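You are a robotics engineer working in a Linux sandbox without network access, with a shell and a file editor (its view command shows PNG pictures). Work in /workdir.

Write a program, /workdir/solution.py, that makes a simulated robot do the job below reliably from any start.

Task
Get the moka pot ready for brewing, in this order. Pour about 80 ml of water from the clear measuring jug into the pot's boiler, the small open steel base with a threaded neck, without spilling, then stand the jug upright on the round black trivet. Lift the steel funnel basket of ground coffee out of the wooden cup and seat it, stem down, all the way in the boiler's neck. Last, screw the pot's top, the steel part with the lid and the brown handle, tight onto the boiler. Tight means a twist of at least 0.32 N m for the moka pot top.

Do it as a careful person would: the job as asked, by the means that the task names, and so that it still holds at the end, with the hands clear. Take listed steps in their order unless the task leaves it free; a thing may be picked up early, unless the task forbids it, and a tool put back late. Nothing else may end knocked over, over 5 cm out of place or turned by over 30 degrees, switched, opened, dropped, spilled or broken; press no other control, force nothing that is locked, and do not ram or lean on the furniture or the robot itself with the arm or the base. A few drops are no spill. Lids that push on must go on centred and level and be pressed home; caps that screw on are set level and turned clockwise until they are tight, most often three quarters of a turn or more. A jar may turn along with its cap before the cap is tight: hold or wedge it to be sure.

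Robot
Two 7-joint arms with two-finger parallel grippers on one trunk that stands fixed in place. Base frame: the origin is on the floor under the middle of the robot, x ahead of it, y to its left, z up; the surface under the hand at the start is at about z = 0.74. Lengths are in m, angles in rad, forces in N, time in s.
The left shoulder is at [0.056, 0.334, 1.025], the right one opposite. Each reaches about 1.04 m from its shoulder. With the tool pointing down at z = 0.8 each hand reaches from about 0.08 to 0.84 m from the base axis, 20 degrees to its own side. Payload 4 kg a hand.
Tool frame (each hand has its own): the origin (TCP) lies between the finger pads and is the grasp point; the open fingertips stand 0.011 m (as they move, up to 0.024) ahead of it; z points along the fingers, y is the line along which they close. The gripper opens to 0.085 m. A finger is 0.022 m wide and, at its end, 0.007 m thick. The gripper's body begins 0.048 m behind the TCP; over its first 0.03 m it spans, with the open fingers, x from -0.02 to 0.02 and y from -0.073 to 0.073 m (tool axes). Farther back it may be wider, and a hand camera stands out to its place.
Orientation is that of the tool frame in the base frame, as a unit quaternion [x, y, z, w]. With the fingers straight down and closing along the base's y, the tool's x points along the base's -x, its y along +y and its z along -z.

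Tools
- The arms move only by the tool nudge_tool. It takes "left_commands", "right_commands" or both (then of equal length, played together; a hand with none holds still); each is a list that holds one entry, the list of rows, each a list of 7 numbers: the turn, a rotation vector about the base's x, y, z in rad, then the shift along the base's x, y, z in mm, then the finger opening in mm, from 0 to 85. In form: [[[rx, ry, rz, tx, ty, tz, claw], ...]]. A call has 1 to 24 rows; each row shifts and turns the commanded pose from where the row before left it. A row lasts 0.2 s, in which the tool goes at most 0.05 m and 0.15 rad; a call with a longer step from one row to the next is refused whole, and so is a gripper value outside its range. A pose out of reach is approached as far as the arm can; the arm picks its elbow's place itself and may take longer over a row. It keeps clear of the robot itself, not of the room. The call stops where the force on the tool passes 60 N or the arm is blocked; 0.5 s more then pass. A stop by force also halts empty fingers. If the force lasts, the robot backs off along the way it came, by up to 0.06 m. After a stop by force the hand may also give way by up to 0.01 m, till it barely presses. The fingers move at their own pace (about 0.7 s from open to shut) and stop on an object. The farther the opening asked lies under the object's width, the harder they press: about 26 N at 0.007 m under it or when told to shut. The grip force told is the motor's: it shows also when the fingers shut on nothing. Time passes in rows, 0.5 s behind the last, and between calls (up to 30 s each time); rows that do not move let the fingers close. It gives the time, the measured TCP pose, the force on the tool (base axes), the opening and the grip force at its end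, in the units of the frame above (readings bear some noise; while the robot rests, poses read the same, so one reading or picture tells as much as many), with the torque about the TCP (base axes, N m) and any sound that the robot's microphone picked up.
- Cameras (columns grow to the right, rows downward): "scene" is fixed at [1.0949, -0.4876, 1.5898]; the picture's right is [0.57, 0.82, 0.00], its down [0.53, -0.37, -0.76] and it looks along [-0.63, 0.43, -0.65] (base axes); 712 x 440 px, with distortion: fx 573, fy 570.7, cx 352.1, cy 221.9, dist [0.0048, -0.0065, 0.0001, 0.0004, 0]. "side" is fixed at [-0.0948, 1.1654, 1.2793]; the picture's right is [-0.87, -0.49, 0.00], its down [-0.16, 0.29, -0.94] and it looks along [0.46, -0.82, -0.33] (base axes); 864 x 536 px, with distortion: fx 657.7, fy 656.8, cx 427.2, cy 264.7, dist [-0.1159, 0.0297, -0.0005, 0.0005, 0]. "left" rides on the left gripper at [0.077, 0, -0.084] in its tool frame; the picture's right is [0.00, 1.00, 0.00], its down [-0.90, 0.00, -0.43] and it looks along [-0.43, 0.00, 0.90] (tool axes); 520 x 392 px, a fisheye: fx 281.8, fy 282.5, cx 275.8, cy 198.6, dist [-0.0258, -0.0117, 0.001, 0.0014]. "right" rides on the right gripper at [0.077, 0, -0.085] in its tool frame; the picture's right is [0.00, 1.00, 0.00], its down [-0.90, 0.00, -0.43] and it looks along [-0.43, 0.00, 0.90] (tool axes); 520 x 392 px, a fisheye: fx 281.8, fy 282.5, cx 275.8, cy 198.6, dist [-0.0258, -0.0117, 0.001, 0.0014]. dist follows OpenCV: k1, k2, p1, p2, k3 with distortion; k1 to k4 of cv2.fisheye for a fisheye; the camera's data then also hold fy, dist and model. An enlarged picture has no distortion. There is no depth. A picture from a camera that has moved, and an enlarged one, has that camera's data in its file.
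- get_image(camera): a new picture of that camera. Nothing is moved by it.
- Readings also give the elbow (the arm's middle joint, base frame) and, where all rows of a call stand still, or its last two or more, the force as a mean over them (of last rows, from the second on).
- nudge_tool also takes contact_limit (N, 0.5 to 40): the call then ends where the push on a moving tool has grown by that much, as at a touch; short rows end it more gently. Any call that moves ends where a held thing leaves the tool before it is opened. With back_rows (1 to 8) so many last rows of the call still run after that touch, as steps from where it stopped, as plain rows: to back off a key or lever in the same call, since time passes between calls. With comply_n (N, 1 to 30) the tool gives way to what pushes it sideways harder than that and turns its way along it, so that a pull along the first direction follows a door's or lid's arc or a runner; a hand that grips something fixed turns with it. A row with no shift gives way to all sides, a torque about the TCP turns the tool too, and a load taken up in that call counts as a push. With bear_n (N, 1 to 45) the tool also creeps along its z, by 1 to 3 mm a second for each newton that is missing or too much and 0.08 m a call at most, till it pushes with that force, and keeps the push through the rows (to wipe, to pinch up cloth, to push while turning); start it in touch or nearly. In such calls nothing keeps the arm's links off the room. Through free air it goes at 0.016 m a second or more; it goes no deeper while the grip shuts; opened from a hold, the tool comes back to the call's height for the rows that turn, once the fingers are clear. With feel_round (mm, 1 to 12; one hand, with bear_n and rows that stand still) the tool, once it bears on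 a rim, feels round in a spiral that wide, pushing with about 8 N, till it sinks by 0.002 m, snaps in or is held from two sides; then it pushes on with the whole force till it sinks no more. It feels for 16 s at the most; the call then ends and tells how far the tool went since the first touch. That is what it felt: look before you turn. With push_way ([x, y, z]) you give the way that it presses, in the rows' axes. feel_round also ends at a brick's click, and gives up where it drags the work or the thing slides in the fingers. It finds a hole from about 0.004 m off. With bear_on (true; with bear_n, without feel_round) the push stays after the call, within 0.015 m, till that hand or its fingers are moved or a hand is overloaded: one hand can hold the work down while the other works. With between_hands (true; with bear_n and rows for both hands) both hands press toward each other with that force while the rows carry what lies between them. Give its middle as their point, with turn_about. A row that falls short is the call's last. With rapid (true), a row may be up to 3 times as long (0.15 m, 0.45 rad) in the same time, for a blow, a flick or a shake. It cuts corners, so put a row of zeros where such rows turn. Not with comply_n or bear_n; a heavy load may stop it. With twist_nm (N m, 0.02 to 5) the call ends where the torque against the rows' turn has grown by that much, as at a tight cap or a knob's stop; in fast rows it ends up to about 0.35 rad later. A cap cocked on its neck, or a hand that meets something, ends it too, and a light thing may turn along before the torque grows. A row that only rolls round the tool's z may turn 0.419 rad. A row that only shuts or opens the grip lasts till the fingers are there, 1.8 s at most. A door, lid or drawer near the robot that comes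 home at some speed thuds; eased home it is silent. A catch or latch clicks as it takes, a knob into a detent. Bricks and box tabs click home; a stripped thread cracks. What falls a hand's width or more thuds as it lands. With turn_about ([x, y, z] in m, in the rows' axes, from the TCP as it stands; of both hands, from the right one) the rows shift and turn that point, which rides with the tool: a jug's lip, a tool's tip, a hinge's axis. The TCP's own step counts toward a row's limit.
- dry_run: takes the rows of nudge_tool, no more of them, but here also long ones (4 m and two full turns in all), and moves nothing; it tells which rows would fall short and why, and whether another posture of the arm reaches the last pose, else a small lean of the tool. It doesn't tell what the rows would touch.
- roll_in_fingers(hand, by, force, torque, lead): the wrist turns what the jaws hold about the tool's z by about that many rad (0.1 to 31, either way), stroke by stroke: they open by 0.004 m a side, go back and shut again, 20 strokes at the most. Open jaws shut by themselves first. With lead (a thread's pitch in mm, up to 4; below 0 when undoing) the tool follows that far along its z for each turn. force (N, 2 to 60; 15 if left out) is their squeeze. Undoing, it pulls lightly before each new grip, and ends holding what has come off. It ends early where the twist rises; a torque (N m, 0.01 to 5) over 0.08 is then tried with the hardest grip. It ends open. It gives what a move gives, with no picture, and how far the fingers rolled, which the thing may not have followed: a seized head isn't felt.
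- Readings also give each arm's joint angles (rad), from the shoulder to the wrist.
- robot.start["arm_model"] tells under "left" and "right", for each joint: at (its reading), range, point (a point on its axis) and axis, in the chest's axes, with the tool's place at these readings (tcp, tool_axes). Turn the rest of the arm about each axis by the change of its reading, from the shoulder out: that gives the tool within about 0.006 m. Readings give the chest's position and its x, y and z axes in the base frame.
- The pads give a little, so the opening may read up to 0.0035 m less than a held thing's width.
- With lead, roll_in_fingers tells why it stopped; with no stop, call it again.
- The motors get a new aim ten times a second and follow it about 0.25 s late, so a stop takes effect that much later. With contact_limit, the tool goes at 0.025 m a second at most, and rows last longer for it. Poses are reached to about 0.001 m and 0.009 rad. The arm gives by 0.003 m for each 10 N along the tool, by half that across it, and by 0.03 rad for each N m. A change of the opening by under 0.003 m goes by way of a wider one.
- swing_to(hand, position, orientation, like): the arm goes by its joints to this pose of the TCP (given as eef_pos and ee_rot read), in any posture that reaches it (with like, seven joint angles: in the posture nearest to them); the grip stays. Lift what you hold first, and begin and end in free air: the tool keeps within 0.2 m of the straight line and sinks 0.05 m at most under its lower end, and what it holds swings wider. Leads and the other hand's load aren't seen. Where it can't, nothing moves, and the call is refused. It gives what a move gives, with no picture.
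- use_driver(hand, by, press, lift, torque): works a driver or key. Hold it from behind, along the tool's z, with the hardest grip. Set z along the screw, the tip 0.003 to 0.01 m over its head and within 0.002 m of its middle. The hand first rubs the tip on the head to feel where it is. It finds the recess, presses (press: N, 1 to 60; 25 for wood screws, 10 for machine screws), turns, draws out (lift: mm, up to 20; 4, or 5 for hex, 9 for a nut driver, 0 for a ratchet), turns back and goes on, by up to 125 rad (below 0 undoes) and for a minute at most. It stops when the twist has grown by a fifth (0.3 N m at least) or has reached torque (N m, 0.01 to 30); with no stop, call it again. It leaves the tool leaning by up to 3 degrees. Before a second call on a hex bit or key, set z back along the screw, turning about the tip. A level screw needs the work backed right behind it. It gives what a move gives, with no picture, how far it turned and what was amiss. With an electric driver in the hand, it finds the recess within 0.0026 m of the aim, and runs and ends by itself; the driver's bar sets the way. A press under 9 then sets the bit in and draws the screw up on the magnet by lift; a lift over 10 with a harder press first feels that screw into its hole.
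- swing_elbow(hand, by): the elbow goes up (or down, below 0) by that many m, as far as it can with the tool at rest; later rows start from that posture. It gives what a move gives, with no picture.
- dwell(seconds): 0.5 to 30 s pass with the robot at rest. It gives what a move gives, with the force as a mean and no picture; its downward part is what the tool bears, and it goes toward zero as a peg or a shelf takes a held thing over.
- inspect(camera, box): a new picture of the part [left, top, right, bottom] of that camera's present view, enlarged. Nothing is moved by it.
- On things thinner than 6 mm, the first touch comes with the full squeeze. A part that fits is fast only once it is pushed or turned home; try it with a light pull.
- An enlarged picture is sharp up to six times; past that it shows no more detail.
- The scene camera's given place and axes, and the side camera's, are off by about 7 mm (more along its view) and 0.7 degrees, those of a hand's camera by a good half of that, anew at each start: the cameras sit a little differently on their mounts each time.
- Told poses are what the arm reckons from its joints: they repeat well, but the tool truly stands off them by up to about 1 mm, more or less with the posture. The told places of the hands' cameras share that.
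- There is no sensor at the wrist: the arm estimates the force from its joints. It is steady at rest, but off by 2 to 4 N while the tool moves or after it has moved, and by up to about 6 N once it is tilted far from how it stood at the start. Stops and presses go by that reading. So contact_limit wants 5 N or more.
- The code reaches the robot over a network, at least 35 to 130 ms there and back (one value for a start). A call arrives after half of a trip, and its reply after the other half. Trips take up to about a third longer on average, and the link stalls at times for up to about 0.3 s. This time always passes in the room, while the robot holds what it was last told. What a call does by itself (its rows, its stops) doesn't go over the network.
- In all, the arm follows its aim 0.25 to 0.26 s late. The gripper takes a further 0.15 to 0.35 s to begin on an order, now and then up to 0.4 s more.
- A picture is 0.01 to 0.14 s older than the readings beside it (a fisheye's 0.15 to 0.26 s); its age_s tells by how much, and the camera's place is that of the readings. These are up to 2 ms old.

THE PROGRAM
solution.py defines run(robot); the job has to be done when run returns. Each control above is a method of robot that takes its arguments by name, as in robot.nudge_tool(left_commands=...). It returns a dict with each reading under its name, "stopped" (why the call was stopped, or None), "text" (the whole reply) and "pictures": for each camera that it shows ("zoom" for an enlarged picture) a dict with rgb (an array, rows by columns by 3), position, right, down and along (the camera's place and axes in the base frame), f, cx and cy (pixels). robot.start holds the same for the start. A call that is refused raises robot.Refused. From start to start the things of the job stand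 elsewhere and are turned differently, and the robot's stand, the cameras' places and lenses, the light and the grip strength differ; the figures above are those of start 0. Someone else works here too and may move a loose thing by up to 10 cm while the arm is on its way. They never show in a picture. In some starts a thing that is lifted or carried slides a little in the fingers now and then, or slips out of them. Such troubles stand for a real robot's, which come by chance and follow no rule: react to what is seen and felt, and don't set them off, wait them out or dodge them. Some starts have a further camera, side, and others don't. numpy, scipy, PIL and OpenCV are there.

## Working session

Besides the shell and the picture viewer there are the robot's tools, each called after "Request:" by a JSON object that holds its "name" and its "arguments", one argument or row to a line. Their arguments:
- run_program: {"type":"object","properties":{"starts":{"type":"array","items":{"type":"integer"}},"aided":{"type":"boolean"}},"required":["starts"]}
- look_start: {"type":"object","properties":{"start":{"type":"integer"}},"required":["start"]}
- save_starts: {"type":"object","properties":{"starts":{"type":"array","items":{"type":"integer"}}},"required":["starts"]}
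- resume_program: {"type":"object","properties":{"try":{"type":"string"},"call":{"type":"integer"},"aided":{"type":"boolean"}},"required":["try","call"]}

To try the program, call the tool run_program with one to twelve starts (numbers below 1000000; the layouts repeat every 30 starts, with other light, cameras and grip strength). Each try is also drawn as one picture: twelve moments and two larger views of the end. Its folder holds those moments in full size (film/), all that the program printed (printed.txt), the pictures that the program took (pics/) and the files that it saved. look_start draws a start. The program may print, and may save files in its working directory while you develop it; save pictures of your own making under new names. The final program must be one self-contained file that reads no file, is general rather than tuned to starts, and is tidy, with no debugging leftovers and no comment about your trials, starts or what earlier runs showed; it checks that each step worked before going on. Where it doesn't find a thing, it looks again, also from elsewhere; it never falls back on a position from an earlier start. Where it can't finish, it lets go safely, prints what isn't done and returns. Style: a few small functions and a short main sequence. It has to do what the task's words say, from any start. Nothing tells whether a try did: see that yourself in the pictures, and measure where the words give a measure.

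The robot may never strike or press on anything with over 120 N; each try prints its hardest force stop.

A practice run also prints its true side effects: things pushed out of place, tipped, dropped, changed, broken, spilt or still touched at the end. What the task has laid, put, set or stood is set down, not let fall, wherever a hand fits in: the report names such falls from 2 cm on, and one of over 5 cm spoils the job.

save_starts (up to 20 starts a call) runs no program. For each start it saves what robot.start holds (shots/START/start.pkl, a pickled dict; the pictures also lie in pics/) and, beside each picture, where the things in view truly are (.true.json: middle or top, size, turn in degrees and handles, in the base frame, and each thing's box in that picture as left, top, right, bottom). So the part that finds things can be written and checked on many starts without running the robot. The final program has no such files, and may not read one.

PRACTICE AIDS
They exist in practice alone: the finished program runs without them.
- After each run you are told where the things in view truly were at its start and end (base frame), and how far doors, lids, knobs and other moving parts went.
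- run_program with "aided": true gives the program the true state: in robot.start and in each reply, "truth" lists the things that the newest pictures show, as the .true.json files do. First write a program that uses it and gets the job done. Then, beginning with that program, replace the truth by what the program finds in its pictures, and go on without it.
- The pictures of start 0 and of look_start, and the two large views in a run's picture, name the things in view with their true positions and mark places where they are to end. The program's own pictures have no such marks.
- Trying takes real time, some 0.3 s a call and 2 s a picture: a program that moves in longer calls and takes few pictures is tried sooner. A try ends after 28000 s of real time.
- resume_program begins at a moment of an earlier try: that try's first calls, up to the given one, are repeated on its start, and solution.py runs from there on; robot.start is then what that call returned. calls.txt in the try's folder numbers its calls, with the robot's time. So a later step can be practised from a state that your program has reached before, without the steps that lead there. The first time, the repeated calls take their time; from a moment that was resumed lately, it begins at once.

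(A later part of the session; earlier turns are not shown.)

```bash
cd /workdir && cat src/c_arm.py && cat src/x_dev.py
```

```text
# ---------------------------------------------------------------- arms

UPPER_ARM, FOREARM, HAND = 0.421, 0.314, 0.31
INWARD, WRIST_RANGES, WRIST_SPAN = 1.65, (3.05, 2.04, 3.05), (0.26, 0.725)
CRUISE, SWING_FLOOR = 1.02, 0.975
PINCH_WIDTHS = {"jug": 0.0216, "funnel": 2 * FLANGE_RADII[1], "top": 2 * LID_RADIUS}
BALLS = {                                    # what moves, covered by balls: x, y, z, radius in its own frame
    "hand": [[0, -0.04, 0.005, 0.015], [0, 0.04, 0.005, 0.015], [0, -0.045, -0.04, 0.025], [0, 0.045, -0.04, 0.025],
             [-0.01, 0, -0.1, 0.05], [0.08, 0, -0.1, 0.025], [0, 0, -0.2, 0.05], [0, 0, -0.31, 0.06]],
    "jug": [[0, 0, 0.05, 0.058], [0, 0, 0.11, 0.061], [0.055, 0, 0.135, 0.02], [0.03, 0, 0.016, 0.028],
            [-0.088, 0, 0.05, 0.014], [-0.088, 0, 0.125, 0.014]],
    "funnel": [[0, 0, -0.01, 0.03], [0, 0, -0.05, 0.008]],
    "top": [[0, 0, -0.015, 0.046], [0, 0, -0.068, 0.038], [0.062, 0, -0.03, 0.028]],
}
TRUNK = [[0, 0, 2, 0.06], [0.06, 0.33, 1.2, 0.08], [0.06, -0.33, 1.2, 0.08]]      # x, y, top, radius


class Arm:
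    def __init__(self, robot, side):
        self.robot, self.side = robot, side
        self.sign = 1 if side == "right" else -1
        self.shoulder = np.array([0.056, -0.334 * self.sign, 1.025])
        self.opening, self.mount, self.failed = 85.0, Pose(), []
        self.wrist_flipped = False                   # whether slanting poses are to be taken with the wrist bent back
        self.holding, self.held = None, Pose()       # the name of what it holds, and that thing's pose in the tool
        self.read(robot.start)
        self.lens = View(robot.start["pictures"][side], self.pose)

    def read(self, reply):
        def get(name):
            return np.array(reply[f"{self.side}_{name}"], float)
        self.pose = Pose(get("eef_pos"), Rotation.from_quat(get("ee_rot")).as_matrix())
        self.force, self.torque, self.elbow = get("wrist_force"), get("ft_torque"), get("elbow")
        self.width, self.roll = float(get("grip_width")), self.sign * get("joint angles")[6]

    def call(self, tool, **arguments):
        reply = getattr(self.robot, tool)(**arguments)
        if self.side + "_eef_pos" in reply:
            self.read(reply)
        return reply

    def commands(self, rows):
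        return {self.side + "_commands": [[[*map(float, row), self.opening] for row in rows]]}

    def send(self, rows, **limits):
        """Play rows of turn and shift; returns why they were stopped, or None."""
        for first in range(0, len(rows), 24):
            stopped = self.call("nudge_tool", **self.commands(rows[first:first + 24]), **limits)["stopped"]
            if stopped and "left the tool" in stopped:
                raise Setback(f"the {self.holding or 'work'} has slipped out of the fingers")
            if stopped:
                return stopped

    def move(self, *poses, step=0.04, turn=0.13, **limits):
        """Go through the poses and settle; returns why the move was stopped, or None."""
        return self.send(rows_through([self.pose, *poses], step, turn) + [np.zeros(6)], **limits)

    def go(self, *poses, **pace):
        """A move that has to arrive."""
        stopped = self.move(*poses, **pace)
        if not stopped and apart(self.pose, poses[-1]) > 0.003:
            stopped = self.move(poses[-1], **pace)
        if stopped or apart(self.pose, poses[-1]) > 0.01:
            self.give_up(poses[-1], stopped or "out of reach")

    def give_up(self, goal, why):
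        self.failed.append(goal)
        raise Setback(f"the {self.side} hand does not get where it should ({why})")

    def has_failed(self, goal):
        return any(apart(goal, other) < 0.06 for other in self.failed)

    def route(self, goal, floor, bow=0.0):
        """Poses that cross over toward the goal at the floor height, as far as the reach allows, bowed to the left."""
        def raised(pose):
            higher = [pose + UP * lift for lift in np.arange(floor - pose.p[2], 0, -0.01)]
            return next((high for high in higher if self.strain(high) < max(0.95, self.strain(pose))), pose)
        start, end = raised(self.pose), raised(goal)
        (lean0, twist0), (lean1, twist1) = lean_and_twist(start), lean_and_twist(end)
        upright = max(norm(lean0), norm(lean1)) < deg(35)
        about = upright * (self.plane(end) + self.roll_at(end) - self.plane(start) - self.roll)
        turn, shift = about + wrap(twist1 - twist0 - about), end.p - start.p
        return [Pose(start.p + shift * u + 4 * u * (1 - u) * bow * np.cross(UP, shift),
                     pointing(twist0 + turn * u) @ spin(lean0 + (lean1 - lean0) * u)) for u in np.linspace(0, 1, 13)]

    def fly(self, goal, floor=CRUISE, bow=0.0, **pace):
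        """Rise to the floor height, cross over, and come down to the goal."""
        way = self.route(goal, floor, bow)[::2]
        if not self.holding and min(way[0].p[2], way[-1].p[2]) > SWING_FLOOR and self.swing(way[0], way[-1]):
            return self.go(goal, **pace) if apart(self.pose, goal) > 0.003 else None
        trial = self.commands(rows_through([self.pose, *way, goal], 1, 1))
        if not self.has_failed(goal) and "fall short" in self.call("dry_run", **trial)["text"]:
            self.give_up(goal, "the way is out of reach")
        self.go(*way, goal, **pace)
        sunk = self.shoulder[2] + UPPER_ARM * math.cos(self.posture(goal)[1]) - self.elbow[2]
        if sunk > 0.02:
            self.call("swing_elbow", hand=self.side, by=float(min(sunk, 0.3)))

    def swing(self, start, end):
        """Cross by the joints, which leaves the elbow up; says whether the robot would."""
        if apart(self.pose, start) > 0.003:
            self.move(start)
        like = self.posture(end) * np.resize([self.sign, 1], 7)
        try:
            self.call("swing_to", hand=self.side, position=end.p.tolist(), like=like.tolist(),
                      orientation=Rotation.from_matrix(end.R).as_quat().tolist())
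        except self.robot.Refused:
            return False
        return True

    def rest(self):
        """Go out of the way, to where the camera overlooks this side of the table."""
        self.fly(Pose([0.36, -0.6 * self.sign, 1.18], pointing(deg(20) * self.sign, deg(22))), floor=1.15)

    def grip(self, millimetres):
        self.opening = float(millimetres)
        self.send([np.zeros(6)])

    def shut_on(self, name, pose):
        self.grip(0)
        self.holding, self.held = name, self.pose.inverse() @ pose
        self.held.p[1] = 0
        self.check_grip()

    def has_grip(self):
        return abs(self.width - PINCH_WIDTHS[self.holding]) < 0.006

    def check_grip(self):
        if not self.has_grip():
            raise Setback(f"the {self.holding} is not in the fingers")

    def let_go(self, opening, *retreat):
        self.grip(opening)
        self.holding = None
        self.move(*retreat, step=0.015)

    def load(self):
        """The pose of the held thing."""
        return self.pose @ self.held

    def placing(self, pose):
        """The tool pose that gives the held thing this pose."""
        return pose @ self.held.inverse()

    def look(self, target=None, size=None):
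        """The hand camera's whole view, or an enlarged one of a ball round the target."""
        if target is None:
            return View(self.call("get_image", camera=self.side)["pictures"][self.side], self.pose, self.mount)
        own, corner = self.pose.inverse() @ target, np.array(self.lens.layers.shape[1::-1]) - 1
        half = np.clip(self.lens.picture["f"] * size / norm(own - EYE), 20, corner.min() / 2)
        middle = np.clip(self.lens.pixels(self.lens.tool @ own), half, corner - half)
        reply = self.call("inspect", camera=self.side, box=[int(edge) for edge in (*middle - half, *middle + half)])
        return View(reply["pictures"]["zoom"], self.pose, self.mount)

    def plane(self, pose):
        return bearing(wrist(pose) - self.shoulder)

    def posture(self, pose):
        """The joint angles, counted as the right arm's are, that give a tool pose with the elbow up."""
        span = wrist(pose) - self.shoulder
        elbow = math.acos(np.clip((span @ span - UPPER_ARM ** 2 - FOREARM ** 2) / (2 * UPPER_ARM * FOREARM), -1, 1))
        shoulder = (math.acos(span[2] / norm(span))
                    - math.atan2(FOREARM * math.sin(elbow), UPPER_ARM + FOREARM * math.cos(elbow)))
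        hand = tipped(bearing(span), shoulder + elbow).T @ pose.R
        rough = wrap(lean_and_twist(pose)[1] - bearing(span))
        if self.wrist_flipped and pose.R[2, 2] > -0.8:
            side, rough = -1, 0
        else:
            side = math.copysign(1, math.cos(bearing(hand[2]) - rough))
        return np.array([bearing(span), shoulder, 0, elbow, -bearing(side * hand[:, 2]),
                         side * math.acos(np.clip(hand[2, 2], -1, 1)), rough + wrap(bearing(side * hand[2]) - rough)])

    def roll_at(self, pose):
        return self.posture(pose)[6]

    def strain(self, pose):
        """How near a tool pose comes to the arm's limits, with the elbow up: 1 is at them."""
        joints, span = self.posture(pose), norm(wrist(pose) - self.shoulder)
        return max(self.sign * joints[0] / INWARD, *np.abs(joints[4:]) / WRIST_RANGES,
                   abs(2 * span - sum(WRIST_SPAN)) / np.ptp(WRIST_SPAN))

    def burden(self, poses, pillars=()):
        """A cost of tool poses for nearing the arm's limits or bringing the hand near the pillars."""
        strain = max(map(self.strain, poses))
        return (0.2 * strain + (max(0, strain - 0.75) / 0.2) ** 2 + 1.5 * any(map(self.has_failed, poses))
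                + crowding(poses, BALLS["hand"], [*pillars, *TRUNK]))


def wrist(pose):
    return pose.p - HAND * pose.R[:, 2]


def apart(one, other):
    """The distance of two poses, a radian counting as 0.2 m."""
    return max(norm(one.p - other.p), 0.2 * Rotation.from_matrix(one.R.T @ other.R).magnitude())


def rows_through(poses, step, turn):
    rows = []
    for last, pose in zip(poses, poses[1:]):
        shift, rotation = pose.p - last.p, Rotation.from_matrix(pose.R @ last.R.T).as_rotvec()
        count = max(1, math.ceil(max(norm(shift) / step, norm(rotation) / turn)))
        rows += [np.r_[rotation, shift * 1000] / count] * count
    return rows


def lean_and_twist(pose):
    """A tool pose as its lean from straight down (a rotation vector in its own axes) and its azimuth."""
    axis = np.cross(-UP, pose.R[:, 2])
    lean = axis / (norm(axis) + 1e-12) * math.atan2(norm(axis), -pose.R[2, 2])
    return lean @ pose.R, bearing(spin(-lean) @ pose.R[:, 0])


def crowding(poses, balls, pillars, total=max):
    """A cost for balls (x, y, z, radius), carried by the poses, that come near pillars (x, y, top, radius)."""
    if not len(pillars):
        return 0.0
    balls, pillars = np.array(balls), np.array(pillars)
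    offsets = np.array([pose @ balls[:, :3] for pose in poses])[:, :, None] - pillars[:, :3]
    beside = np.maximum(norm(offsets[..., :2], axis=-1) - pillars[:, 3], 0)
    gaps = (np.hypot(beside, np.maximum(offsets[..., 2], 0)) - balls[:, 3:]).min(axis=(1, 2))
    return total((np.maximum(0, 0.03 - gaps) / 0.015) ** 2)


def viewpoint(target, distance, R, sight=GAZE):
    """The tool pose with axes R from which the camera has the target along the given line of sight."""
    return Pose.putting(EYE + distance * np.asarray(sight), target, R)


# ---------------------------------------------------------------- dev helpers
import pickle, sys, builtins, traceback, time
np.set_printoptions(precision=4, suppress=True, linewidth=200)
LAST, DATA, LOG = {}, [], open('log.txt', 'w')
T0 = time.time()
def say(*a): builtins.print(f"[{LAST.get('n')}]", *a, file=LOG, flush=True)
def print(*a):
    say('PRINT', *a, *([LAST.get('score')] if a[0] == 'Setback:' else []))
    if str(a[0]).startswith(('Setback', 'Not done', 'The ')): builtins.print(*a)
def mm(v): return np.round(np.asarray(v) * 1000, 1)
def true_jug():
    t = LAST['measuring jug']; c = np.array(t['centre']); az = deg(t['yaw'] + 180)
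    return Pose.putting([-0.015, 0, 0.0722], c, tipped(az, deg(t['tilt'])))
def true_place(name):
    try:
        if name == 'jug': return true_jug().p
        if name == 'boiler': return at_height(LAST['moka boiler neck']['top'], 0.8015)
        if name == 'trivet': return at_height(LAST['trivet']['centre'], 0.754)
        if name == 'top': t = LAST['moka pot top']; return np.array(t['centre']) + 0.019 * heading(deg(t['yaw'])) + UP * 0.045
        if name == 'funnel': return np.array(LAST['coffee funnel basket']['centre']) + [0.005, 0.003, 0.028]
        if name == 'jar': return at_height(LAST['jar lid']['centre'], 0.871)
    except KeyError: return np.full(3, np.nan)
TRUE_NAMES = {'jug': ('measuring jug',), 'funnel': ('coffee funnel basket',), 'top': ('moka pot top',)}
_call = Arm.call
def _logged(self, tool, **a):
    t0 = time.time()
    o = _call(self, tool, **a); LAST['n'] = LAST.get('n', 0) + 1
    LAST['clock'] = o.get('clock', LAST.get('clock'))
    spent = LAST.setdefault('spent', {}); spent[tool] = np.add(spent.get(tool, 0), [1, time.time() - t0])
    b = LAST['bench']
    if self.side + '_joint angles' in o: LAST['joints' + self.side] = np.array(o[self.side + '_joint angles'])
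    for arm in (b.left, b.right):
        for n in TRUE_NAMES.get(arm.holding, ()): LAST.setdefault('touched', set()).add(n)
    for t in o.get('truth', []):
        if 'centre' in t or t['name'] == 'moka boiler neck':
            old = LAST.get(t['name'])
            if old and t['name'] not in ('moka pot lid', 'lid') and 'centre' in t and norm(np.subtract(old['centre'], t['centre'])) > 0.006 and t['name'] not in LAST.get('touched', ()): say('MOVED', t['name'], old['centre'], old.get('yaw'), t['centre'], t.get('yaw'), t.get('tilt'))
            LAST[t['name']] = t; LAST.get('touched', set()).discard(t['name'])
    if o.get('stopped'): say('  ! STOPPED', self.side, tool, o['stopped'].split(';')[0].replace('the force on the tool changed by as much as was asked', 'touch'))
    if 'bear_n' in a and b.screwer: say('twist', round(b.turned, 1), mm(self.pose.p - b.places['boiler'].p), self.force.round(0), round(self.roll, 1), self.width, round(self.torque[2], 2))
    elif self.holding in ('top', 'funnel') and ('bear_n' in a or 'contact_limit' in a or o.get('stopped')): say('  at', mm(self.load().p - b.places['boiler'].p), self.force.round(0), self.torque.round(2), self.width)
    extra = [l for l in o['text'].split('\n') if not l.startswith(('left', 'right', 'chest', 'clock', 'stops so', 'stopped'))]
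    if extra and extra != ['every row is in reach'] and tool not in ('inspect', 'get_image', 'swing_elbow'): say('  >', str(extra)[:200])
    if tool in ('inspect', 'get_image'):
        st = [f.name for f in traceback.extract_stack()[:-2] if f.name not in ('_w', '_logged', '<listcomp>')][-3:]
        pic = dict(list(o['pictures'].values())[0]); pic['rgb'] = cv2.imencode('.png', pic['rgb'])[1]
        DATA.append(dict(n=LAST['n'], tag=st, side=self.side, tool=(self.pose.p, self.pose.R), mount=(self.mount.p, self.mount.R), held=(self.held.p.copy(), self.held.R), picture=pic, truth={k: v for k, v in LAST.items() if isinstance(v, dict) and 'name' in v}))
    return o
Arm.call = _logged
def spy(owner, name, after, before=None):
    f = owner[name] if isinstance(owner, dict) else getattr(owner, name)
    def _w(*a, **k):
        if before: before(*a)
        r = f(*a, **k)
        try: after(r, *a)
        except Exception as e: say('spy failed', name, repr(e))
        return r
    owner.__setitem__(name, _w) if isinstance(owner, dict) else setattr(owner, name, _w)
G = globals()
spy(G, 'fit', lambda r, *a: (LAST.__setitem__('score', (LAST.get('score', [])[-2:] + [round(float(r[1]), 2)])), LAST.__setitem__('fit', r[0])))
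spy(Bench, '__init__', lambda r, b, *a: LAST.__setitem__('bench', b))
spy(Bench, 'confirm', lambda r, b, arm, name, place: say('confirm', arm.side[0], name, r, LAST.pop('score', None), 'err', mm((b.places[name].p if r else place) - true_place(name)), round(math.degrees(bearing(b.places[name].R[:, 0]))) if r else '', np.round((b.places[name].p if r else place)[:2], 3)))
spy(Bench, 'make_sure', lambda r, b, arm, name, *a: say('sure', name, LAST.pop('score')[-1], mm(LAST['fit'].p - b.places[name].p)))
spy(G, 'true_mount', lambda r, *a: say('mount', mm(r[0].p), Rotation.from_matrix(r[0].R).as_rotvec(degrees=True).round(2), mm(r[1])))
def _keep(arm, *a): LAST['held'] = (arm.held.p.copy(), arm.held.R.copy())
def _same(arm): return 'same' if np.allclose(arm.held.p, LAST['held'][0]) else 'NEW'
def _jug(r, arm, *a):
    j = LAST['fit']; r = (arm.pose.inverse() @ j).inverse(); d = r @ FROM_BEHIND.inverse()
    say('jug in hand', _same(arm), len(a), LAST.pop('score', [0])[-1 - len(a):], 'sag', round(-Rotation.from_matrix(d.R).as_rotvec(degrees=True)[1], 1), mm(r.p - FROM_BEHIND.p), 'tilt', round(math.degrees(math.acos(j.R[2, 2])), 1), *(('true', LAST['measuring jug']['tilt'], 'lip err', mm(j @ LIP - true_jug() @ LIP), 'used', mm(arm.load() @ LIP - true_jug() @ LIP)) if 'measuring jug' in LAST else ()))
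spy(G, 'see_held_jug', _jug, _keep)
spy(G, 'millilitres', lambda r, *a: say('  ml', round(r, 1), LAST.pop('score', [0])[-1], 't', LAST['clock']))
def _funnel(r, arm):
    f = arm.load(); r = arm.held; t = LAST.get('coffee funnel basket')
    say('funnel in hand', LAST.pop('score', [0])[-1], mm(r.p), r.R[:, 2].round(3), 'tilt', round(math.degrees(math.acos(f.R[2, 2])), 1), *(('true', t['tilt'], 'err', mm(f @ [0, 0, -0.029] - t['centre'])) if t else ()))
spy(G, 'see_held_funnel', _funnel)
spy(G, 'sink_funnel', lambda r, arm, neck: say('SINK', r, 'aim', mm((neck - LAST['bench'].places['boiler'].p) @ tipped(bearing(arm.pose.R[:, 2])))[:2], 'is', mm((arm.load().p - neck) @ tipped(bearing(arm.pose.R[:, 2]))), 'tilt', (arm.load().R[:, 2] @ tipped(bearing(arm.pose.R[:, 2])) * 57.3)[:2].round(1)))
def _top(r, arm):
    t = LAST.get('moka pot top')
    say('top in hand', _same(arm), LAST.pop('score', [0])[-1], mm(arm.pose.inverse() @ (LAST['fit'] @ LID_SEEN).p), 'in-hand tilt', round(180 - math.degrees((arm.pose.inverse() @ LAST['fit'] @ LID_SEEN).tilt()), 1), 'w', arm.width, *(('true tilt', t['tilt'], 'err', mm(arm.load().p - true_place('top'))) if t else ()))
spy(G, 'see_held_top', _top, _keep)
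spy(G, 'see_funnel', lambda r, arm, e: arm.holding or say('seated?', LAST.pop('score')[-1], mm(r.p - e.p), round(math.degrees(r.tilt()), 1), LAST.get('coffee funnel basket', {}).get('centre'), LAST.get('coffee funnel basket', {}).get('tilt')))
spy(Arm, 'fly', lambda r, arm, goal, *a: say('carry' if arm.holding else 'fly', arm.side[0], np.round(a, 3), goal.p.round(3), 'strain', round(arm.strain(goal), 2), arm.posture(goal).round(1), (LAST['joints' + arm.side] * np.resize([arm.sign, 1], 7)).round(1), 't', LAST['clock']))
spy(G, 'lip_grasp', lambda r, b, cup: say('LYING', LAST['score'], cup.p, round(math.degrees(bearing(cup.R[:, 0]))), 'way', round(math.degrees(bearing(r.R[:, 2]))), 'lean', round(180 - math.degrees(r.tilt()))))
spy(Arm, 'swing', lambda r, arm, *a: r or say('SWING REFUSED'))
spy(G, 'attempt', lambda r, *a: say('==== step', r, 'clock', LAST.get('clock'), 'wall', round(time.time() - T0)))
_run = run
def run(robot):
    try: _run(robot)
    except Exception:
        say(traceback.format_exc()); builtins.print('CRASH', traceback.format_exc()[-300:])
    finally:
        say('spent', LAST.get('spent'), 'cpu', time.process_time())
        pickle.dump(DATA, open('data.pkl', 'wb'))
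```

```bash
cd /workdir && cat src/f_pot.py
```

```text
# ---------------------------------------------------------------- the funnel

TIP_EDGE = np.array([-0.011, 0, 0.0204])        # the lower edge of slanting fingertips, tool frame
ON_PADS = TIP_EDGE + [0.0076, 0, -0.0076]       # where they pinch the flange: as far in as the cup's rim allows
ON_TIPS = np.array([-0.005, 0, 0.018])          # where they pinch only its lip
FUNNEL_CLEAR = TABLE + 0.146                    # the flange's height at which the stem passes over the cup's rim
SEATED = 0.002 * UP                             # the flange over the neck's edge


def slant_burden(bench, pose, lift):
    """The cost of a slanting tool pose at the cup, which wants the wrist well bent, and of a lift from there."""
    arm = bench.right
    return arm.burden([pose, pose + UP * lift], bench.pillars("funnel")) + 6 * max(0, 0.55 + arm.posture(pose)[5])


def funnel_grasp(bench, funnel):
    """A pinch across the flange, so slanting that the camera can tell how the funnel tilts in it."""
    def cost(grasp):
        over, askew, along = funnel.R[:, 2] @ grasp.R
        off_slant = abs(math.atan2(over, -along) - deg(66))
        return slant_burden(bench, grasp, 0.07) + 12 * abs(askew) + 8 * max(0, off_slant - deg(7))
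    return min((Pose.putting(ON_PADS, funnel.p, pointing(way, deg(lean)))
                for way in np.radians(np.arange(-32, 150, 4)) for lean in (50, 60, 70, 78)), key=cost)


def lip_grasp(bench, cup):
    """A slanting pinch on the raised lip of the funnel that lies in the cup."""
    plans = []
    for angles in product(range(-45, 46, 15), (-90, 90), (40, 50, 60), range(-30, 31, 15)):
        off_top, side, slant, cant = np.radians(angles)
        R = tipped(off_top + side) @ spin([cant, 0, 0]) @ pointing(0, slant)
        grasp = cup @ LYING @ Pose.putting(ON_TIPS, -FLANGE_RADII[1] * heading(off_top), R)
        plans.append((slant_burden(bench, grasp, 0.03) + 0.3 * crowding([grasp], BALLS["hand"][2:], [[*cup.p, 0.04]])
                      + off_top ** 2 + 4 * cant ** 2 + 4 * (slant - 0.8) ** 2, grasp))
    return min(plans, key=lambda plan: plan[0])[1]


def stand_funnel_up(bench):
    """If the funnel has fallen over in its cup, lift it by its lip and lean it on the cup's rim again."""
    arm, mouth = bench.right, Pose(at_height(bench.places["funnel"].p, TABLE + CUP_HEIGHT))
    cup, score = fit([arm.look(mouth.p, 0.07)], match_lying_funnel, mouth, [0.026, 0.026, 0, 0, 0, math.pi], lever=0.02)
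    if score < 0.5:
        return
    bench.lost.discard("funnel")
    grasp, lying = lip_grasp(bench, cup), cup @ LYING
    arm.opening = 18.0
    arm.fly(grasp + 0.025 * lying.R[:, 2], floor=0.9, step=0.02)
    arm.go(grasp, step=0.004, contact_limit=12)
    arm.grip(0)
    if 0.002 < arm.width < 0.009:
        arm.held, turns = arm.pose.inverse() @ lying, [Pose(R=tipped(deg(angle))) for angle in range(0, 360, 15)]
        stand = min((arm.placing(cup @ way @ STANDING @ turn) for way in turns for turn in turns),
                    key=lambda pose: slant_burden(bench, pose, 0.025) + 10 * apart(pose, arm.pose))
        arm.move(arm.pose + UP * 0.028, stand + UP * 0.025, step=0.006, turn=0.07)
        arm.move(stand, step=0.003, contact_limit=10)
        bench.places["funnel"] = arm.load()
    arm.let_go(14, arm.pose + UP * 0.05)


def see_funnel(arm, expected):
    seen, score = settle_funnel(arm.look(expected.p, 0.045), expected, 0.006)
    if score < 0.45:
        raise Setback("cannot make out the funnel")
    return seen


def see_held_funnel(arm):
    arm.check_grip()
    arm.held = arm.pose.inverse() @ see_funnel(arm, arm.load())


def lift_funnel(arm):
    """Raise the funnel straight up till its stem is clear."""
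    arm.go(arm.pose + UP * max(0, FUNNEL_CLEAR - arm.load().p[2]), step=0.012)
    see_held_funnel(arm)


def levelled(arm, place, azimuth):
    """The tool pose, fingers toward the azimuth, that has the held funnel upright at the place."""
    return arm.placing(Pose(place, tipped(azimuth - bearing(arm.held.R[0] + arm.held.R[2]))))


def take_funnel(bench):
    arm = bench.right
    arm.opening, arm.wrist_flipped = 64.0, True

    def lookout(funnel):
        grasp = funnel_grasp(bench, funnel)
        return grasp + (0.07 * UP - 0.04 * grasp.R[:, 2])
    try:
        funnel = bench.close_in(arm, "funnel", lookout)
    except Setback:
        stand_funnel_up(bench)
        raise
    bench.scan(arm, arm.look(), "jar", funnel.p, [0.14, 0.14])
    grasp = funnel_grasp(bench, funnel)
    arm.fly(grasp + UP * 0.025, floor=0.9, step=0.02)
    bench.make_sure(arm, "funnel")
    arm.go(grasp, step=0.004, contact_limit=12)
    arm.shut_on("funnel", funnel)
    lift_funnel(arm)


def plan_funnel(bench, neck):
    """Which way the fingers are to point at the boiler, and from where the camera sees it past the funnel."""
    arm, pillars = bench.right, bench.pillars("boiler", "funnel")
    eye = arm.held.inverse() @ EYE
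    short = 2 * FLANGE_RADII[1] + 0.075 * (norm(eye[:2]) + FLANGE_RADII[1]) / eye[2]

    def lookout(azimuth):
        return levelled(arm, neck.p + 0.075 * UP - short * heading(azimuth), azimuth)

    def cost(azimuth):
        hand = [lookout(azimuth), levelled(arm, neck.p, azimuth)]
        return arm.burden(hand, pillars) + crowding([hand[0] @ arm.held], BALLS["funnel"], pillars) + 0.1 * azimuth
    azimuth = min(np.radians(np.arange(30, 180, 10)), key=cost)
    return azimuth, lookout(azimuth)


def sink_funnel(arm, neck):
    """Lower the funnel till the fingertips are at the neck; says whether it went in without tipping on the rim."""
    for lift in (0.0175, (arm.load().p - arm.pose @ TIP_EDGE)[2] + 0.0025):
        arm.move(arm.pose + (neck + UP * lift - arm.load().p), step=0.002, contact_limit=10)
        see_held_funnel(arm)
        if arm.load().tilt() > deg(3) or arm.load().p[2] > neck[2] + 0.02:
            return False
    return True


def lower_funnel(arm, neck, azimuth):
    """Lower the funnel into the neck from just above it, moving over a little whenever it catches on the rim."""
    arm.go(levelled(arm, neck + UP * 0.042, azimuth), step=0.005, contact_limit=10)
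    see_held_funnel(arm)
    seen, score = fit([arm.look(neck, 0.045)], match_near_neck, Pose(neck, tipped(azimuth + math.pi)),
                      [0.004, 0.004, 0, 0, 0, 0], 0.001)
    neck = seen.p if score > 0.5 else neck
    for count in range(6):
        arm.move(levelled(arm, neck + UP * 0.025, azimuth), step=0.004, contact_limit=10)
        if sink_funnel(arm, neck):
            return
        if arm.load().tilt() > deg(3):          # caught in front or behind, it leans toward the hole
            neck = neck + 0.001 * 0.7 ** count * heading(bearing(arm.load().R[:, 2]))
        else:                                   # caught at a side, it cannot lean
            neck = neck + 0.0007 * (count + 1) * heading(azimuth + math.pi * (count + 0.5))
        arm.move(arm.pose + UP * 0.008, step=0.003)
    raise Setback("the funnel does not go into the boiler's neck")


def insert_funnel(bench):
    """Line the funnel up over the boiler's neck, lower it and let it settle."""
    arm = bench.right
    if not arm.holding:
        take_funnel(bench)
    boiler = bench.close_in(arm, "boiler", lambda neck: plan_funnel(bench, neck)[1])
    azimuth = plan_funnel(bench, boiler)[0]
    see_held_funnel(arm)
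    arm.go(levelled(arm, boiler.p + UP * 0.075, azimuth), step=0.02)
    try:
        lower_funnel(arm, boiler.p, azimuth)
    except Setback:
        if arm.has_grip():          # if not, it has slipped out over the neck, and is looked for there
            raise
    del bench.places["funnel"]
    arm.let_go(66, arm.pose + UP * 0.03)


def seat_funnel(bench):
    """Put the funnel in, see that it is all the way in, and press its flange home with the fingertips if not."""
    if "funnel" in bench.places:
        insert_funnel(bench)
    arm, home = bench.right, bench.places["boiler"] + SEATED
    for _ in range(3):
        arm.go(Pose.putting(TIP_EDGE, home.p + UP * 0.035, arm.pose.R), step=0.01)
        funnel = see_funnel(arm, home + UP * 0.004)
        place = at_height(funnel.p, home.p[2])
        if funnel.p[2] < place[2] + 0.004 and funnel.tilt() < deg(5):
            return bench.note("boiler", Pose(place), KINDS["funnel"]._replace(settle=None))
        if funnel.p[2] > place[2] + 0.011 and funnel.tilt() > deg(12):
            bench.note("funnel", funnel)
            break
        arm.grip(50)
        arm.move(Pose.putting(TIP_EDGE, place - UP * 0.005, arm.pose.R), step=0.003, contact_limit=10)
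    raise Setback("the funnel does not go all the way in")


# ---------------------------------------------------------------- the top

PINCH = Pose([0, 0, -0.016], pointing(0))       # the tool in the frame of the lid, and the lid in the tool's
FOOT = -LID_HEIGHT * UP
LID_SEEN = Pose([0, 0, 0.0008], tipped(0, deg(-1.2)))       # a held lid's dome hides a little of its far edge
SCREWED_HEIGHT = 0.0795                         # the lid over the funnel's flange
STROKE, LEAST_TURN = 2.6, 3.6                   # the last joint's way to either side; the thread binds after more
PRESS, LAST_PRESS, TIGHT = 45.0, 54.0, 0.34     # N, N, and N m more than the free-running thread takes
CLOCKWISE = np.array([0, 0, -0.1, 0, 0, 0])


def over_lid(arm, place, roll=0.0):
    """The tool upright at the pinch on a lid at the place, with the last joint at the roll."""
    return Pose(place, tipped(arm.plane(Pose(place) @ PINCH) + roll)) @ PINCH


def pinch_top(bench, arm):
    """Pinch the top across its lid, clear of the handle and the spout, with room to turn it clockwise."""
    arm.opening = 85.0

    def grasp(top):
        grasps = [top @ Pose(R=tipped(deg(azimuth))) @ PINCH for azimuth in (0, -20, 20, 180, 160, 200)]
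        return min(grasps, key=lambda pose: abs(arm.roll_at(pose) - 1.8) + 1.5 * abs(pose.R[:, 0] @ top.R[:, 1]))

    def lookout(top):
        R, across = grasp(top).R, heading(arm.plane(grasp(top)) - math.pi / 2)
        return min((Pose(top.p + UP * 0.12, spin(deg(lean) * across) @ R) for lean in (0, 15)), key=arm.strain)
    top = bench.close_in(arm, "top", lookout)
    arm.fly(grasp(top) + top.R[:, 2] * 0.05, floor=0.9, step=0.02)
    bench.make_sure(arm, "top")
    arm.go(grasp(top), step=0.004, contact_limit=12)
    arm.shut_on("top", top)


def see_held_top(arm):
    """Note how the top lies in the fingers."""
    arm.check_grip()
    top, lid = arm.load(), arm.pose @ (PINCH + 0.007 * UP)
    view = arm.look(lid.p, 0.06)
    rough, _ = fit([view], match_held_top, lid, [0.006, 0.002, 0.012, 0, 0.45, 0], 0.002, 0.04)
    seen, score = fit([view], match_lid, rough, [0.003, 0.001, 0.004, 0, 0.1, 0], 0.001, 0.04)
    if score < 0.43:
        raise Setback("cannot make out the top in the hand")
    seen = seen @ LID_SEEN @ Pose(R=tipped(bearing(lid.R.T @ top.R[:, 0])))
    if norm(seen @ FOOT - top @ FOOT) > 0.003:
        arm.held = arm.pose.inverse() @ seen
    if arm.held.p[2] > -0.005 or arm.held.tilt() < deg(168):
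        raise Setback("the top has slid far in the fingers")


def take_top(bench, arm):
    pinch_top(bench, arm)
    arm.go(arm.placing(arm.load().upright(at_height(arm.load().p, TABLE + LID_HEIGHT + 0.022))), step=0.006, turn=0.06)
    see_held_top(arm)


def park_top(bench, arm, *other):
    """Stand the top on a free spot of the table near where it is, one that the other hand reaches too."""
    here = arm.load().upright(at_height(arm.load().p, TABLE + LID_HEIGHT))

    def cost(top):
        return (sum(hand.burden([over_lid(hand, top.p)], bench.pillars("top")) for hand in (arm, *other))
                + crowding([top], [[0, 0, -0.045, 0.08]], bench.pillars("top"))
                + 2 * norm(top.p - here.p) + 100 * max(0, NEAR_EDGE - top.p[0]))
    top = min((here + shift for shift in nearby(0.05, 0.1, 0.15, 0.2)), key=cost)
    bench.bring(arm, arm.placing(top + UP * 0.022))
    arm.move(arm.placing(top + UP * -0.015), step=0.003, contact_limit=10)
    arm.move(arm.pose + UP * 0.002)
    bench.note("top", top)
    arm.let_go(85, arm.pose @ Pose(-0.08 * UP))


def top_lookout(bench, arm, neck):
    """From where, with the top low beside the boiler, the camera sees the funnel in it."""
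    pillars, lid = bench.pillars("top"), at_height(neck.p, TABLE + LID_HEIGHT + 0.022)

    def cost(pose):
        return (arm.burden([pose], pillars) + crowding([pose @ arm.held], BALLS["top"], pillars)
                + 2 * norm(pose.p - arm.pose.p) + 0.1 * abs(arm.roll_at(pose) - arm.roll)
                + 30 * max(0, NEAR_EDGE - pose.p[0]))
    besides = [over_lid(arm, lid, roll) @ Pose([-0.055, aside, 0])
               for roll in np.linspace(-0.4, STROKE, 11) for aside in (-0.095, 0.095)]
    return min((arm.placing((pose @ arm.held).upright(at_height(pose.p, lid[2]))) for pose in besides), key=cost)


def set_top_on(bench, arm):
    """Lower the top over the boiler's neck and press it onto the thread; says whether it went on."""
    neck = bench.close_in(arm, "boiler", lambda neck: top_lookout(bench, arm, neck))

    def over(lift):
        return arm.placing(arm.load().upright(neck.p + UP * (LID_HEIGHT + lift)))
    see_held_top(arm)
    arm.go(Pose(at_height(arm.pose.p, over(0.015).p[2]), over(0.015).R), over(0.015), step=0.018)
    see_held_top(arm)
    touched = arm.move(over(0.012), over(-0.016), step=0.003, contact_limit=10)
    for search in ({}, {"feel_round": 4}) if touched else ():
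        arm.send([np.zeros(6)] * 3, bear_n=10, **search)
        see_held_top(arm)
        if abs(arm.load().p[2] - neck.p[2] - SCREWED_HEIGHT - 0.003) < 0.005:
            return True
    arm.move(over(0.02), step=0.01)
    return False


def leave_top_on(bench, arm):
    height = bench.places["boiler"].p[2] + SCREWED_HEIGHT
    bench.note("top", arm.load().upright(at_height(arm.load().p, height)))
    arm.let_go(85, arm.pose + UP * 0.06)


def put_top_on(bench):
    """Set the top on the boiler with the hand that can turn it there, the other one passing it if need be."""
    arm, other = bench.right, bench.left
    if arm.strain(over_lid(arm, bench.places["boiler"].p + UP * LID_HEIGHT)) > 0.88:
        arm, other = other, arm
    if not (arm.holding or other.holding) and arm.strain(over_lid(arm, bench.places["top"].p)) > 0.88:
        take_top(bench, other)
    if other.holding:
        park_top(bench, other, arm)
    other.rest()
    if not arm.holding:
        take_top(bench, arm)
    if not set_top_on(bench, arm):
        park_top(bench, arm)
        raise Setback("the top does not go onto the boiler's neck")
    bench.screwer, bench.turned, bench.twists = arm, 0.0, []
    if arm.pose.tilt() < deg(178.5):
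        leave_top_on(bench, arm)


def stroke(bench, arm):
    """Turn the top clockwise as far as the wrist goes, pressing the boiler onto the table; says whether it binds."""
    while arm.roll > 0.2 - STROKE:
        start = arm.pose
        arm.send([CLOCKWISE] * 4, bear_n=PRESS if bench.turned > 1.2 else 15)
        bench.turned += wrap(bearing(start.R[:, 0]) - bearing(arm.pose.R[:, 0]))
        bench.twists.append(arm.torque[2])
        arm.check_grip()
        if len(bench.twists) > 5 and np.mean(bench.twists[-3:]) - np.median(bench.twists[:-3][:12]) > TIGHT:
            return True
    return False


def screw_top(bench):
    if not bench.screwer:
        put_top_on(bench)
    arm = bench.screwer
    for _ in range(4):
        if not arm.holding:
            pinch_top(bench, arm)
        bound = stroke(bench, arm)
        if bound and bench.turned < LEAST_TURN:
            arm.send([-CLOCKWISE] * int(10 * bench.turned), bear_n=10)
            arm.go(arm.pose + UP * 0.04, step=0.005)
            bench.screwer = None
            raise Setback("the top has gone on askew")
        if bound:
            arm.send([[0, 0, 0, 0, 0, -np.clip((LAST_PRESS - arm.force[2]) * 0.3, 0, 3.5)], *[CLOCKWISE] * 3])
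        leave_top_on(bench, arm)
        if bound:
            return
    raise Setback("the top does not come tight")


# ---------------------------------------------------------------- the job

def put_down(bench, arm):
    """Leave what the hand holds where it is safe."""
    if arm.holding == "jug":
        park_jug(bench, arm)
    elif arm.holding == "funnel":
        home = arm.placing(bench.places["funnel"])
        bench.bring(arm, home + UP * 0.07)
        arm.move(home, step=0.003, contact_limit=10)
        arm.let_go(66, arm.pose + UP * 0.07)
    elif arm.holding == "top":
        (leave_top_on if bench.screwer else park_top)(bench, arm)


def recover(bench, arm):
    """After a setback: put down what the hand no longer holds well, and lift an empty hand off its work."""
    if arm.holding and not arm.has_grip():
        arm.holding = None
    if arm.holding:
        try:
            {"jug": see_held_jug, "funnel": lift_funnel, "top": see_held_top}[arm.holding](arm)
        except Setback:
            put_down(bench, arm)
    if not arm.holding:
        arm.let_go(85, Pose(at_height(arm.pose.p, max(arm.pose.p[2], 0.95)), arm.pose.R))


def attempt(bench, step, tries=8):
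    """Do a step, looking for what is missing and beginning anew after a setback; says whether it is done."""
    for count in range(tries):
        try:
            for arm in (bench.left, bench.right) if count else ():
                recover(bench, arm)
            if bench.lost:
                bench.survey()
            step(bench)
            return True
        except (Setback, bench.robot.Refused) as setback:
            print("Setback:", setback)
        if bench.vain_searches > 2:
            break
    return False


def leave(bench, arm):
    """Let go safely and take the hand out of the way."""
    for _ in range(3):
        try:
            recover(bench, arm)
            put_down(bench, arm)
            return arm.rest()
        except (Setback, bench.robot.Refused) as setback:
            print("Setback:", setback)


STEPS = [
    ("checking the left camera", lambda bench: bench.true_up_camera(bench.left)),
    ("checking the right camera", lambda bench: bench.true_up_camera(bench.right)),
    ("pouring the water", pour_water),
    ("standing the jug on the trivet", stand_jug),
    ("seating the funnel in the boiler", seat_funnel),
    ("screwing the top on", screw_top),
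]


def run(robot):
    bench, steps = Bench(robot), list(STEPS)
    while steps and attempt(bench, steps[0][1]):
        steps.pop(0)
    for arm in (bench.left, bench.right):
        leave(bench, arm)
    print("Not done: " + ", ".join(name for name, _ in steps) if steps else "The moka pot is ready.")
```

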